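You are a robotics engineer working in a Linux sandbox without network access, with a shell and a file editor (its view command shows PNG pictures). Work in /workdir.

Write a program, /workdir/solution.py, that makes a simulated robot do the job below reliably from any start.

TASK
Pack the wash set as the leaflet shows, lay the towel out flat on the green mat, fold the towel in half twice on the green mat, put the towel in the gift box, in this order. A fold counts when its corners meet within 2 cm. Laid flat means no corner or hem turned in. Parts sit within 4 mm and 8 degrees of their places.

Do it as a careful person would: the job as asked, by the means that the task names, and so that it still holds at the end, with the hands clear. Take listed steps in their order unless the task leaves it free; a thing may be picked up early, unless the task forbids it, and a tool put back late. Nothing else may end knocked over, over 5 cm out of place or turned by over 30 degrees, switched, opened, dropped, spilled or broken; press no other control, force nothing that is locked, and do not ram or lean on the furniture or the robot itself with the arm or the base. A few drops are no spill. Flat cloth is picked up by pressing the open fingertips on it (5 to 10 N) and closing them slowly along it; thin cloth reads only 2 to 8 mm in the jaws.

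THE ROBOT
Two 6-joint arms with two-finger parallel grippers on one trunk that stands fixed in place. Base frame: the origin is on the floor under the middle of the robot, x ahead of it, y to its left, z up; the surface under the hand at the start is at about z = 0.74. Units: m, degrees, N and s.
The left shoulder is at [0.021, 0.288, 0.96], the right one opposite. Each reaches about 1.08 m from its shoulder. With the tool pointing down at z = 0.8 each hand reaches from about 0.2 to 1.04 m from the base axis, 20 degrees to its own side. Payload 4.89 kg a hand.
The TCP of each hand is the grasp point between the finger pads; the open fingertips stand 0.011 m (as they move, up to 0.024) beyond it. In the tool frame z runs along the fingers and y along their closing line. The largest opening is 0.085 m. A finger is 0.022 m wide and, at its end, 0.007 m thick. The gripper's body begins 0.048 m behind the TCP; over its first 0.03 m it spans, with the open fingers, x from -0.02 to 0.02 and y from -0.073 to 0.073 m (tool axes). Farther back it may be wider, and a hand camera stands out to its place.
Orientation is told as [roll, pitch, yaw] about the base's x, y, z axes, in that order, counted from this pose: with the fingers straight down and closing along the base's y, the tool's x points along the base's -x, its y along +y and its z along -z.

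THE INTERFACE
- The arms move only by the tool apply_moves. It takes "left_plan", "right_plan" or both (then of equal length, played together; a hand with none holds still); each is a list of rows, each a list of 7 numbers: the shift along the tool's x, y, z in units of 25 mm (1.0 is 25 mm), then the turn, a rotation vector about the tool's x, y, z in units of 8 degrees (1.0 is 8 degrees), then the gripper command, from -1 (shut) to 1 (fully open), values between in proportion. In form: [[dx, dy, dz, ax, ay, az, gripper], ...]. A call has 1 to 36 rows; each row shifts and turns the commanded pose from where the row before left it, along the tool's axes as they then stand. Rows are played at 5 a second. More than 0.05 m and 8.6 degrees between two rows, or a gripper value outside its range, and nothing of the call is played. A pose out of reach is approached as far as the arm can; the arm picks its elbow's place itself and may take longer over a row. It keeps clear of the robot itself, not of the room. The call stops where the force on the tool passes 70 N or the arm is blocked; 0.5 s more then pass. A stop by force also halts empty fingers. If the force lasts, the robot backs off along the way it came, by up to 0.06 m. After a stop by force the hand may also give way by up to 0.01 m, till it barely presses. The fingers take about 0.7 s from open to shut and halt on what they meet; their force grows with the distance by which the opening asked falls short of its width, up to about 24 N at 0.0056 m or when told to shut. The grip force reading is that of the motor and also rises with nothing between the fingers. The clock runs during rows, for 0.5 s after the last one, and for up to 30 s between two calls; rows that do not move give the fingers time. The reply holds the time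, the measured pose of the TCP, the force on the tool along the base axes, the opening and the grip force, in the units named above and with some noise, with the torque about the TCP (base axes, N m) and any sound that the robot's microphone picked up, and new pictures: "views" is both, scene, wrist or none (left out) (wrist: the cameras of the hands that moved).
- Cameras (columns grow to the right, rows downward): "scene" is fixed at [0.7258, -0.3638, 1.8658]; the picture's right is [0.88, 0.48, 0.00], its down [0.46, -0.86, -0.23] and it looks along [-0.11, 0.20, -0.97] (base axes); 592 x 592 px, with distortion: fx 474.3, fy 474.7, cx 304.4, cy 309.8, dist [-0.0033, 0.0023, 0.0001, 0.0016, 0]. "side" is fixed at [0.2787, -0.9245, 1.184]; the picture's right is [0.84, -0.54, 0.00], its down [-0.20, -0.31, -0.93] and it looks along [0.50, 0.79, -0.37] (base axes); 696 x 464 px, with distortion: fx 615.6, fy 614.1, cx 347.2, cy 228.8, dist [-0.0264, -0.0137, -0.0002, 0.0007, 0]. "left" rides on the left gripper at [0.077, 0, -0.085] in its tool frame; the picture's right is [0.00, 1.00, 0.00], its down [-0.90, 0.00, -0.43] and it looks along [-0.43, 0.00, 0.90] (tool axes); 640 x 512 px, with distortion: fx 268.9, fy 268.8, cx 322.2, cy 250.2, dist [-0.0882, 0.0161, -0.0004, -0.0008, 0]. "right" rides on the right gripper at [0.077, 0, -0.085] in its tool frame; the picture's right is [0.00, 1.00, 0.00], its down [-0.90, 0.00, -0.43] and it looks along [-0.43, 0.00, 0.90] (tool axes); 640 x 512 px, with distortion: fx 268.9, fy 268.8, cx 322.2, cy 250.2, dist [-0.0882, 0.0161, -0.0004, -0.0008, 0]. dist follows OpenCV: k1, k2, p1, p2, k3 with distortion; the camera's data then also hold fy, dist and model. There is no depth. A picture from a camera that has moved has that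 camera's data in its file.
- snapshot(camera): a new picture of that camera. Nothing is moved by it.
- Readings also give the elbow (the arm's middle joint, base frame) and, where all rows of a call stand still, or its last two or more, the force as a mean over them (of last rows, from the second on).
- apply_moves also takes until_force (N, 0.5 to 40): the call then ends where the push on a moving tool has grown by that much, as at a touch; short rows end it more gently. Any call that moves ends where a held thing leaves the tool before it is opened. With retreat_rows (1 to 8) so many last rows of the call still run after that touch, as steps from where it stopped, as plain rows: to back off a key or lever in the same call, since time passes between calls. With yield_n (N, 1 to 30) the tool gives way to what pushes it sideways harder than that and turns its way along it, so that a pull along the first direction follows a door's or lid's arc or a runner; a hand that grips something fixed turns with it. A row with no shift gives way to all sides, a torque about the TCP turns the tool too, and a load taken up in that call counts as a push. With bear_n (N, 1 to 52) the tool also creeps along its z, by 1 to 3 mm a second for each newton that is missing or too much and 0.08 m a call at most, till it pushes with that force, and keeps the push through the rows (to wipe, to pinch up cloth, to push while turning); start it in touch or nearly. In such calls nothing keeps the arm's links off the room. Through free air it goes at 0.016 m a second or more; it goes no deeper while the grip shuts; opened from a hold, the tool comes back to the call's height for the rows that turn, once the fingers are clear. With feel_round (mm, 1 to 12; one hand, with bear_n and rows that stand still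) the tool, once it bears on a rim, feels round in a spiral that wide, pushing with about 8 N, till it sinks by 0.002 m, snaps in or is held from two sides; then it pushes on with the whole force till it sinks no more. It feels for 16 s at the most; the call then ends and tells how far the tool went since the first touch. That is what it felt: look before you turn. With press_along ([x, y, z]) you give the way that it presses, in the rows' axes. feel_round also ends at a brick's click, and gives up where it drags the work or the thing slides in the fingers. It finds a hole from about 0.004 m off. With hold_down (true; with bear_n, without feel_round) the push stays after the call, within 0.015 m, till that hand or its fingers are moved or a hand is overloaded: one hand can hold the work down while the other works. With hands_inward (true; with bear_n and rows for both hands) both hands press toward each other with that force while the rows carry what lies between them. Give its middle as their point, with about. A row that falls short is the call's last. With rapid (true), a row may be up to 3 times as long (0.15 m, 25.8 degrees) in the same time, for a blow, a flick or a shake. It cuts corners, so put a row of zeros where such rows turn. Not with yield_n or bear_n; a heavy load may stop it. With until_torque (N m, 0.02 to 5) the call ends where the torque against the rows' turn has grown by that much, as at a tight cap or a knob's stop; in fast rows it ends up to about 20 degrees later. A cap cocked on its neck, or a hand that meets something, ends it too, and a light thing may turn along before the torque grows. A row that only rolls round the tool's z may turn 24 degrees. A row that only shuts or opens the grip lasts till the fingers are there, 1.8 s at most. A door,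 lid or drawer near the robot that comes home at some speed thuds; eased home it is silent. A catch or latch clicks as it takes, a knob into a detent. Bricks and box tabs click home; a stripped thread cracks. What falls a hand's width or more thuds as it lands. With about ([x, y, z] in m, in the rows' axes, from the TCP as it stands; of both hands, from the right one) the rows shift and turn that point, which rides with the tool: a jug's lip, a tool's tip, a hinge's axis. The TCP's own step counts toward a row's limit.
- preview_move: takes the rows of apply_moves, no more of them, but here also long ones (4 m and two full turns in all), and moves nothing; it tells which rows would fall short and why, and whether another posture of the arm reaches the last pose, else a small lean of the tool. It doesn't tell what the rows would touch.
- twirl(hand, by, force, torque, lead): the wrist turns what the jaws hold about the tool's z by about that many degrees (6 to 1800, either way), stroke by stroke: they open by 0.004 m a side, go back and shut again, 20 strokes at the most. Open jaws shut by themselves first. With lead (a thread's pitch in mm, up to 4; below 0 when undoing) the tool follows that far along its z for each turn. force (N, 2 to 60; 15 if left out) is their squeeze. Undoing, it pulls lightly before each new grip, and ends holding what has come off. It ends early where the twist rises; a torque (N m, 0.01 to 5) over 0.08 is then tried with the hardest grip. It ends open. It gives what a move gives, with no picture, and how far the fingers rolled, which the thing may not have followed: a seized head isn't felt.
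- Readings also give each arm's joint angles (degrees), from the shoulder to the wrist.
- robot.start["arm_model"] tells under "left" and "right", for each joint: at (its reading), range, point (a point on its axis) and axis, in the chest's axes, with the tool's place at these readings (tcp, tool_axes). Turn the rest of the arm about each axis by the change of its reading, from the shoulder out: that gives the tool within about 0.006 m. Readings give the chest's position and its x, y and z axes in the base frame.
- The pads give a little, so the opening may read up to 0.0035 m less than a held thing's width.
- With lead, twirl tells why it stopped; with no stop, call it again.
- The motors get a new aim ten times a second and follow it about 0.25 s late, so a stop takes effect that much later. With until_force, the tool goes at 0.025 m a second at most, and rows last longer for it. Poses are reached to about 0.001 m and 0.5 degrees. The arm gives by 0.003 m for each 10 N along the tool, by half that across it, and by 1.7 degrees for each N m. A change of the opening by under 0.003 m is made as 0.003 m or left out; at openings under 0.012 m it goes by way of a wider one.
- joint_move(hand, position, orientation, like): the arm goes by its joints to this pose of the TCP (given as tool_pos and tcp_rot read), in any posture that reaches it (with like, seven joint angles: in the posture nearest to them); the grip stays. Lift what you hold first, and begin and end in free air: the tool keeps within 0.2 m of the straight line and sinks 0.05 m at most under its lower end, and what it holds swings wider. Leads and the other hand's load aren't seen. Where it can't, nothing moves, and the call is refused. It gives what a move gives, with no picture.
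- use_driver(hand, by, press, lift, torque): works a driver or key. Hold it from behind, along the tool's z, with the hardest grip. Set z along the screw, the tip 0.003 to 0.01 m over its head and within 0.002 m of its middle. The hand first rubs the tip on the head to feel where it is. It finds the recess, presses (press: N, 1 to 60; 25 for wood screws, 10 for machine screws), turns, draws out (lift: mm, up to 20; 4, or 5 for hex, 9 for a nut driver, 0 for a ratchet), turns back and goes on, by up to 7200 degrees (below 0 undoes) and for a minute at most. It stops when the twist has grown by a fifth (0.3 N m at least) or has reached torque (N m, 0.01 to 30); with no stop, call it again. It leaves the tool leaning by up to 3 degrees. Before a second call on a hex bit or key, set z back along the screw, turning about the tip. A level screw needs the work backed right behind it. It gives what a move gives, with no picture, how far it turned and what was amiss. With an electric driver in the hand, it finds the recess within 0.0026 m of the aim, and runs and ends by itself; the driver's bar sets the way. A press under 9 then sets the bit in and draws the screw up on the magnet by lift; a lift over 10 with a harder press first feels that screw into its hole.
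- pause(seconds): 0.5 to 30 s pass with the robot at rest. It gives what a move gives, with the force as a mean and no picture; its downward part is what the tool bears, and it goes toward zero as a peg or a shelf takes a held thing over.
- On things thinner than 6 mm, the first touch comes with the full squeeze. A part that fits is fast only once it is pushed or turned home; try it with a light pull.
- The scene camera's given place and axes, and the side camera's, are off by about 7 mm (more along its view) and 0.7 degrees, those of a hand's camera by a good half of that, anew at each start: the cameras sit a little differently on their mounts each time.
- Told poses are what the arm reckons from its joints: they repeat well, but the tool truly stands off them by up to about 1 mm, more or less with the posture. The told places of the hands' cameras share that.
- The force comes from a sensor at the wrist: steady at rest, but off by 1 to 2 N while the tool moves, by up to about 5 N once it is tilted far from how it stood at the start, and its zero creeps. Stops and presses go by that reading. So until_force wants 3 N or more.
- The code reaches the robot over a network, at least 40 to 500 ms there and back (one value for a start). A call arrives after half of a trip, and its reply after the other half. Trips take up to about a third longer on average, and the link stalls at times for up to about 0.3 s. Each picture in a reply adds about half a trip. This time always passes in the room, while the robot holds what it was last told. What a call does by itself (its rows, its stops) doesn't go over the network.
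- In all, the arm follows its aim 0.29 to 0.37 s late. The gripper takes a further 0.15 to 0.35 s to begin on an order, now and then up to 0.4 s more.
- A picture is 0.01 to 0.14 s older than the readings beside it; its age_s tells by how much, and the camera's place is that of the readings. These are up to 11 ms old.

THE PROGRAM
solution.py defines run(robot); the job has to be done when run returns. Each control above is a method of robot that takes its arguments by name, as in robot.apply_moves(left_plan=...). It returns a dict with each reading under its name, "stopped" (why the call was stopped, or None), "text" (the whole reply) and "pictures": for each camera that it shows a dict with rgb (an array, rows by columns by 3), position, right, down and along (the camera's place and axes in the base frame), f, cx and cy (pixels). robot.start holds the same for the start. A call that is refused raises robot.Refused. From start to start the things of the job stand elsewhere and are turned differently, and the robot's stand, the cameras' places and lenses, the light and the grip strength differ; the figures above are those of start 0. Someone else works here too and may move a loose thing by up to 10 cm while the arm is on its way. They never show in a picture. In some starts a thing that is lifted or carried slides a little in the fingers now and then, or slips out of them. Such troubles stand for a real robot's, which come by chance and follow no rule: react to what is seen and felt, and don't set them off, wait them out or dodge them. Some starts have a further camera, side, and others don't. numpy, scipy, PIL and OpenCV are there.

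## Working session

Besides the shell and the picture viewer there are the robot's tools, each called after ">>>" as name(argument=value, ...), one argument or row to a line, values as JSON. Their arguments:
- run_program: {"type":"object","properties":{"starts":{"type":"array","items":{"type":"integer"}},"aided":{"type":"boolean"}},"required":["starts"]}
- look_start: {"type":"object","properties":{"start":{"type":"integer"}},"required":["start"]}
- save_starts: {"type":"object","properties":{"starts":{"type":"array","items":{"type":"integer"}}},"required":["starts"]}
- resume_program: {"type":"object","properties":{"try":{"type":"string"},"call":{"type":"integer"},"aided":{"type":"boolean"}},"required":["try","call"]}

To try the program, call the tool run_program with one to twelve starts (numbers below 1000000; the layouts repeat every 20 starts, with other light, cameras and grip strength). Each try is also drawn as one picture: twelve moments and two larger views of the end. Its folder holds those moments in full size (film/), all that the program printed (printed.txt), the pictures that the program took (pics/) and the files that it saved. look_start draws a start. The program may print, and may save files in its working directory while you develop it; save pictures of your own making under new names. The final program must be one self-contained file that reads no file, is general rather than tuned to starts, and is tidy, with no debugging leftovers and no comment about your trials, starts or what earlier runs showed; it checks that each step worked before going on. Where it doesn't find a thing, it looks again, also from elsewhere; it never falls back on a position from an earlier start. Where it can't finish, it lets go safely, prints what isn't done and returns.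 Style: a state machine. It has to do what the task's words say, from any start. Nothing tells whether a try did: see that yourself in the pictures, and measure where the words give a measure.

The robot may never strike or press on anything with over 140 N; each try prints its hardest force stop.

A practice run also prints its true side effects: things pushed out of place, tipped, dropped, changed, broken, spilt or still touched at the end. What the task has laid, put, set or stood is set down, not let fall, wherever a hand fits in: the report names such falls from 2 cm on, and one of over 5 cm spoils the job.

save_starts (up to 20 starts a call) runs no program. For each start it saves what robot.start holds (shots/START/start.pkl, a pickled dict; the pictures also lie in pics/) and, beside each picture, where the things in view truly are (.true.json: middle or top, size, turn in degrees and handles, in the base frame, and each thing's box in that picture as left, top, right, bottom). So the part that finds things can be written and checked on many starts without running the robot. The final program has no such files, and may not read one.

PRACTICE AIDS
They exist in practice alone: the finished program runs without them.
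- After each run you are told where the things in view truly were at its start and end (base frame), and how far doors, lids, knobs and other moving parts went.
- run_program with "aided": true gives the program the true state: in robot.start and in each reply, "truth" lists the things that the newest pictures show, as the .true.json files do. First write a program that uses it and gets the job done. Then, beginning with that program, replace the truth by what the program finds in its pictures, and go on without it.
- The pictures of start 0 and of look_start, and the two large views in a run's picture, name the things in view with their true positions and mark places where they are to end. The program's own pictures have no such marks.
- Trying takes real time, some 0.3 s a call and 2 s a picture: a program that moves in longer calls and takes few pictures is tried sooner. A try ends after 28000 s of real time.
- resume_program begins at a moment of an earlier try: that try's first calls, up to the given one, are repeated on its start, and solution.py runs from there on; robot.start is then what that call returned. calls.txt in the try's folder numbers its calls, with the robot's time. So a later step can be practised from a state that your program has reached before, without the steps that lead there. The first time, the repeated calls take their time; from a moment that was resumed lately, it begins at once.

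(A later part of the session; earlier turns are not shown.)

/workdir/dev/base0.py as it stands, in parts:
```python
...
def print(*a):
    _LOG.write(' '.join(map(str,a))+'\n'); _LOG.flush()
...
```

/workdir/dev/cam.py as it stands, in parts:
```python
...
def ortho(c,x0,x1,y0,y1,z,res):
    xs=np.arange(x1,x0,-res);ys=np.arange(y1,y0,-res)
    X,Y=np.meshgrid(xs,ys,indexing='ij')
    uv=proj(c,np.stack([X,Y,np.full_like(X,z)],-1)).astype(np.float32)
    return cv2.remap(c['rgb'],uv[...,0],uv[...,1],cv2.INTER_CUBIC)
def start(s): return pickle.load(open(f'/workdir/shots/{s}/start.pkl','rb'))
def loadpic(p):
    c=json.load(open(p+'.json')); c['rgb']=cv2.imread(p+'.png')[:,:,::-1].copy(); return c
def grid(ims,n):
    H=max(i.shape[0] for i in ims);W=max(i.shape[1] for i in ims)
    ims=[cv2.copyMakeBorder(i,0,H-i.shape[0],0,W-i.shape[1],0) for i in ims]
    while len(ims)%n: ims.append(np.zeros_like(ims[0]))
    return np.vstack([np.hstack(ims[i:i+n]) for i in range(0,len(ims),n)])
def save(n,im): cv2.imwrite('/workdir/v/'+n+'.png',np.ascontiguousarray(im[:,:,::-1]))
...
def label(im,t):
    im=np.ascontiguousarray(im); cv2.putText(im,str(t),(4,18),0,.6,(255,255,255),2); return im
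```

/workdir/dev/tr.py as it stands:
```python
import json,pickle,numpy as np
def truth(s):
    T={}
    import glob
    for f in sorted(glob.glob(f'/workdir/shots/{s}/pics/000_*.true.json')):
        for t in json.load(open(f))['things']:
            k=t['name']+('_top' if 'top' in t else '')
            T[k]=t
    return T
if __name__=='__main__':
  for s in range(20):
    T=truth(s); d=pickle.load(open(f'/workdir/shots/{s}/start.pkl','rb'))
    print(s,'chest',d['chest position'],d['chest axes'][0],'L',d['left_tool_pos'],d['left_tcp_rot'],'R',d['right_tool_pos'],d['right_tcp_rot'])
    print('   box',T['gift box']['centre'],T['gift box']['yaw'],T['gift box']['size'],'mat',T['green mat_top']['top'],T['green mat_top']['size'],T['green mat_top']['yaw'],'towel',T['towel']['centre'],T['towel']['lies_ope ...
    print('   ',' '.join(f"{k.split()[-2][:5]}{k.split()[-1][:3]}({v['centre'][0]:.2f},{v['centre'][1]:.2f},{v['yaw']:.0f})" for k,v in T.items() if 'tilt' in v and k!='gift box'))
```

```bash
cd /workdir/dev
python3 - <<'E'
from cam import *
from tr import truth
P=[loadpic('/workdir/runs/002_start0/pics/%s_right'%k) for k in ('006','007')]
a=[cv2.resize(c['rgb'][130:330,0:620][::-1,::-1],None,fx=3,fy=3,interpolation=cv2.INTER_CUBIC) for c in P]
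save('a',grid(a,1))
ims=[]
for s in range(20):
    b=truth(s)['gift box']['centre']; c=start(s)['pictures']['scene']
    ims.append(label(ortho(c,b[0]-.33,b[0]+.15,b[1]-.38,b[1]+.3,0.76,0.0018),s))
save('b',grid(ims,5))
E
```

```text
Traceback (most recent call last):
  File "<stdin>", line 8, in <module>
KeyError: 'gift box'
```

View /workdir/v/a.png

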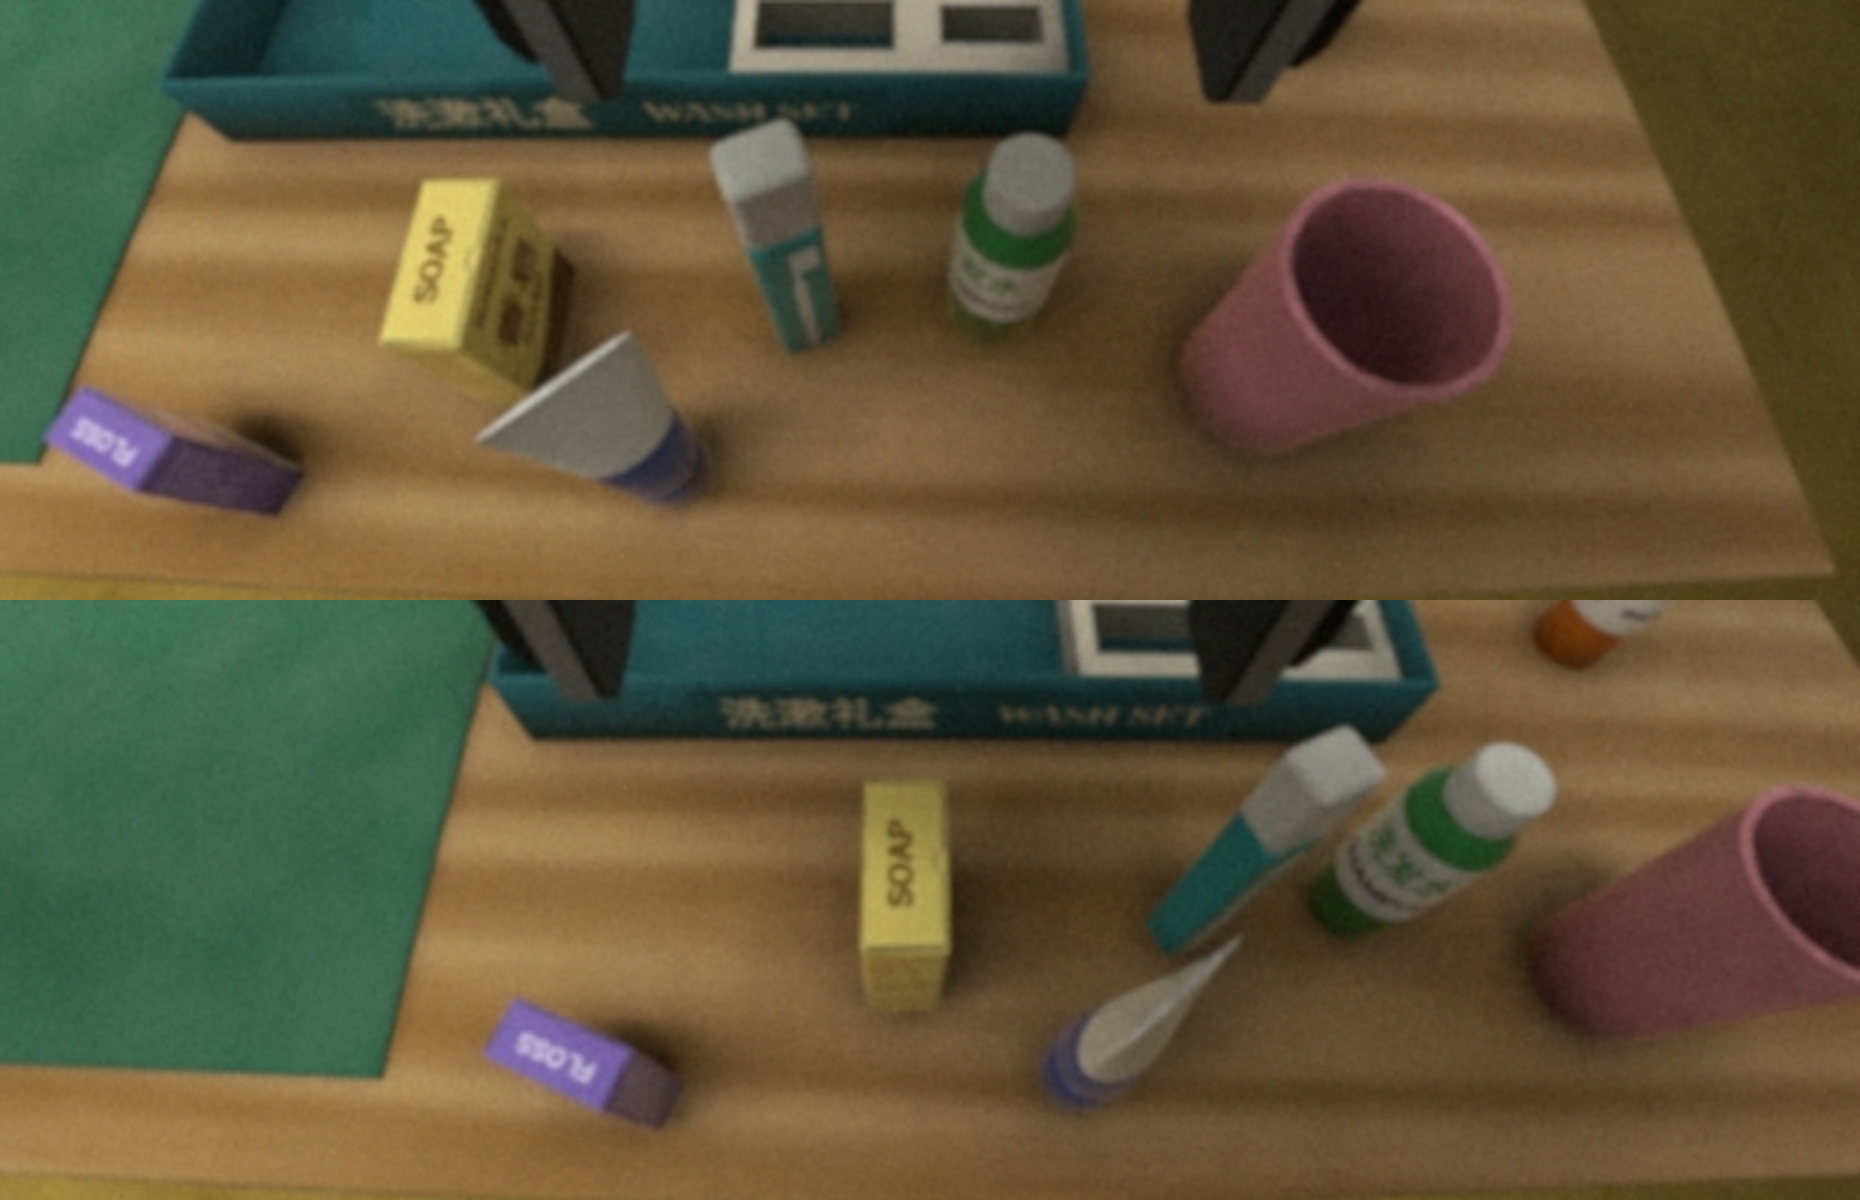

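View /workdir/v/b.png

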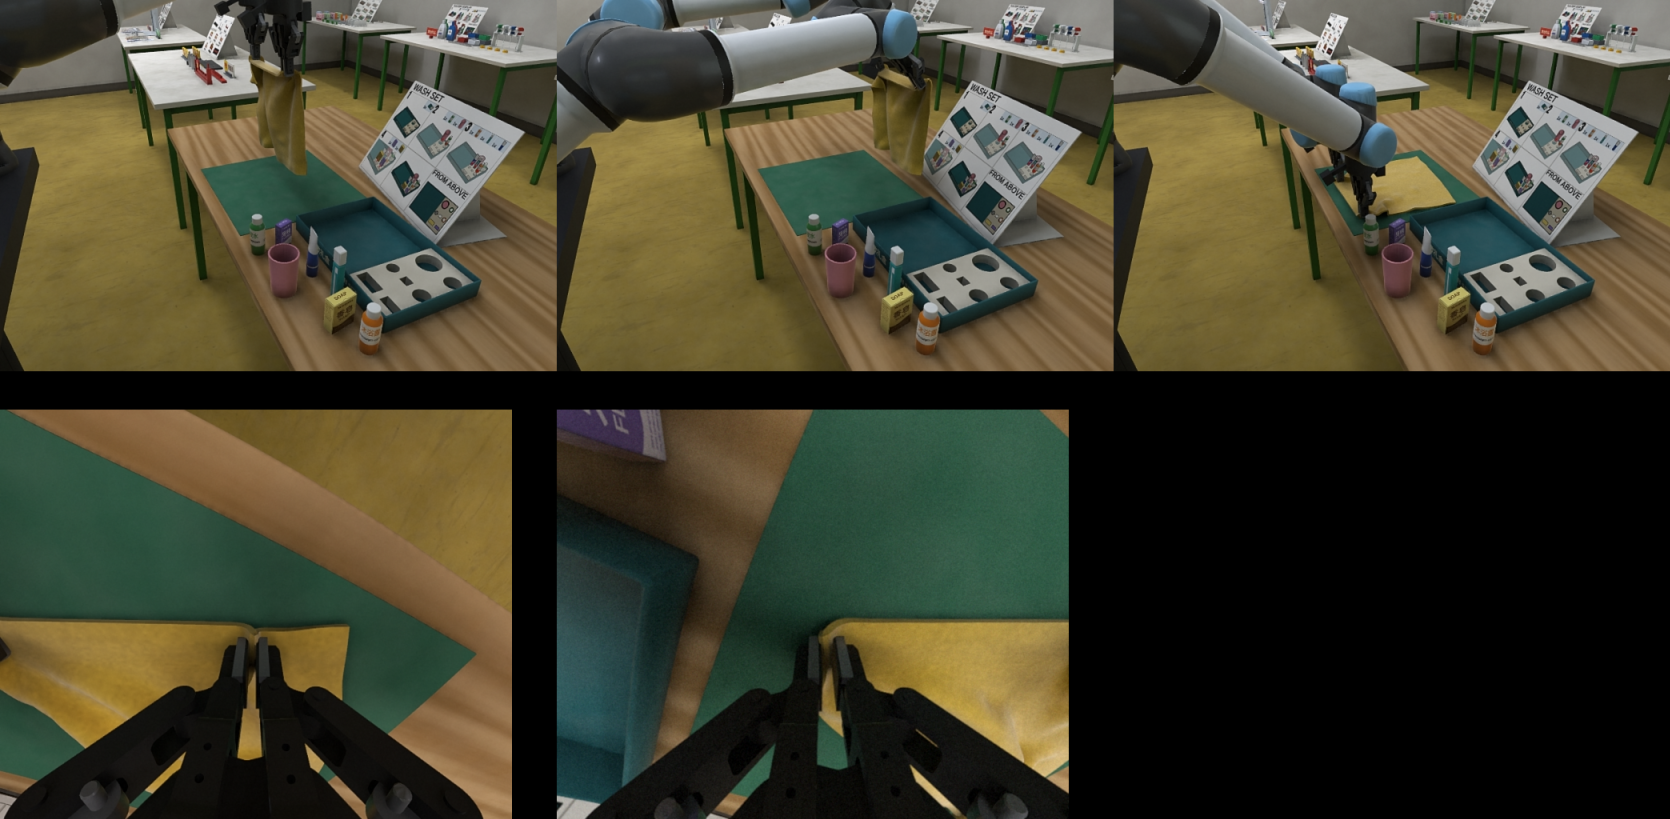

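```bash
cd /workdir/dev; python3 - <<'E'
from cam import *
from tr import truth
ims=[]
for s in range(20):
    m=truth(s)['green mat_top']['top']; b=[m[0]+.055,m[1]-.385]; c=start(s)['pictures']['scene']
    ims.append(label(ortho(c,b[0]-.33,b[0]+.15,b[1]-.38,b[1]+.3,0.76,0.0018),s))
    d=start(s); print(s,d['left_tool_pos'],d['right_tool_pos'],d['chest position'],np.round(c['position'],2),c['rgb'].shape,list(d['pictures']))
save('b',grid(ims,5))
E
```

```text
0 [0.5799, 0.1281, 0.9867] [0.5363, -0.2584, 1.0844] [0.0001, 0.0, 0.9599] [ 0.73 -0.36  1.87] (592, 592, 3) ['scene', 'right', 'left', 'side']
1 [0.6194, 0.2119, 1.041] [0.6848, -0.3777, 1.0129] [-0.0001, 0.0002, 0.96] [ 0.44 -0.24  1.86] (592, 592, 3) ['scene', 'right', 'left', 'side']
2 [0.6963, 0.2621, 0.9952] [0.6286, -0.3199, 1.0783] [0.0, -0.0001, 0.9601] [0.64 0.24 1.86] (592, 592, 3) ['scene', 'right', 'left', 'side']
3 [0.4935, 0.2657, 1.0825] [0.5457, -0.1287, 0.9869] [-0.0, -0.0001, 0.9599] [0.83 0.05 1.89] (592, 592, 3) ['scene', 'right', 'left', 'side']
4 [0.6697, 0.2966, 1.0455] [0.5641, -0.217, 1.0876] [-0.0001, 0.0, 0.96] [0.65 0.23 1.85] (592, 592, 3) ['scene', 'right', 'left', 'side']
5 [0.5416, 0.146, 0.9963] [0.5934, -0.262, 1.0407] [0.0001, -0.0001, 0.9599] [ 0.61 -0.28  1.87] (592, 592, 3) ['scene', 'right', 'left', 'side']
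6 [0.6693, 0.319, 1.0647] [0.6301, -0.2325, 1.0539] [-0.0001, 0.0001, 0.9599] [0.6  0.04 1.95] (592, 592, 3) ['scene', 'right', 'left', 'side']
7 [0.5646, 0.3592, 1.0892] [0.5273, -0.1886, 1.0677] [-0.0001, 0.0001, 0.9601] [0.55 0.42 1.83] (592, 592, 3) ['scene', 'right', 'left', 'side']
8 [0.5649, 0.2154, 1.0126] [0.5744, -0.3201, 0.997] [-0.0, -0.0001, 0.96] [0.89 0.05 1.94] (592, 592, 3) ['scene', 'right', 'left', 'side']
9 [0.6181, 0.2203, 1.0062] [0.6981, -0.3235, 0.9912] [-0.0, 0.0, 0.9599] [0.54 0.19 1.84] (592, 592, 3) ['scene', 'right', 'left', 'side']
10 [0.5587, 0.0406, 1.0602] [0.6264, -0.4775, 0.9993] [0.0001, -0.0, 0.9601] [0.52 0.07 1.89] (592, 592, 3) ['scene', 'right', 'left', 'side']
11 [0.5889, 0.1514, 1.056] [0.5991, -0.3336, 1.0233] [-0.0, 0.0001, 0.9598] [ 0.63 -0.07  1.88] (592, 592, 3) ['scene', 'right', 'left', 'side']
12 [0.6425, 0.1391, 1.0422] [0.5784, -0.333, 0.9925] [-0.0, -0.0001, 0.96] [0.37 0.08 1.84] (592, 592, 3) ['scene', 'right', 'left', 'side']
13 [0.5754, 0.2435, 1.0565] [0.5707, -0.2915, 1.04] [0.0, -0.0, 0.9599] [0.54 0.35 1.81] (592, 592, 3) ['scene', 'right', 'left', 'side']
14 [0.6058, 0.1859, 1.0261] [0.3793, -0.6653, 1.019] [-0.0, 0.0002, 0.9601] [0.33 0.2  2.26] (592, 592, 3) ['scene', 'right', 'left', 'side']
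15 [0.5507, 0.1061, 1.055] [0.556, -0.2534, 1.0388] [0.0, 0.0, 0.9601] [ 0.58 -0.42  1.91] (592, 592, 3) ['scene', 'right', 'left', 'side']
16 [0.5345, 0.1682, 1.0374] [0.5699, -0.3169, 0.9892] [0.0001, 0.0001, 0.9602] [0.47 0.09 1.88] (592, 592, 3) ['scene', 'right', 'left', 'side']
17 [0.5202, 0.2086, 1.0575] [0.539, -0.1519, 1.0898] [0.0001, 0.0001, 0.9601] [0.58 0.33 1.87] (592, 592, 3) ['scene', 'right', 'left', 'side']
18 [0.7266, 0.2925, 0.9876] [0.5793, -0.3017, 1.0848] [-0.0002, 0.0002, 0.9599] [0.92 0.15 1.89] (592, 592, 3) ['scene', 'right', 'left', 'side']
19 [0.6117, 0.2452, 0.9823] [0.5475, -0.2365, 1.0744] [-0.0, -0.0, 0.9601] [0.63 0.04 1.86] (592, 592, 3) ['scene', 'right', 'left', 'side']
```

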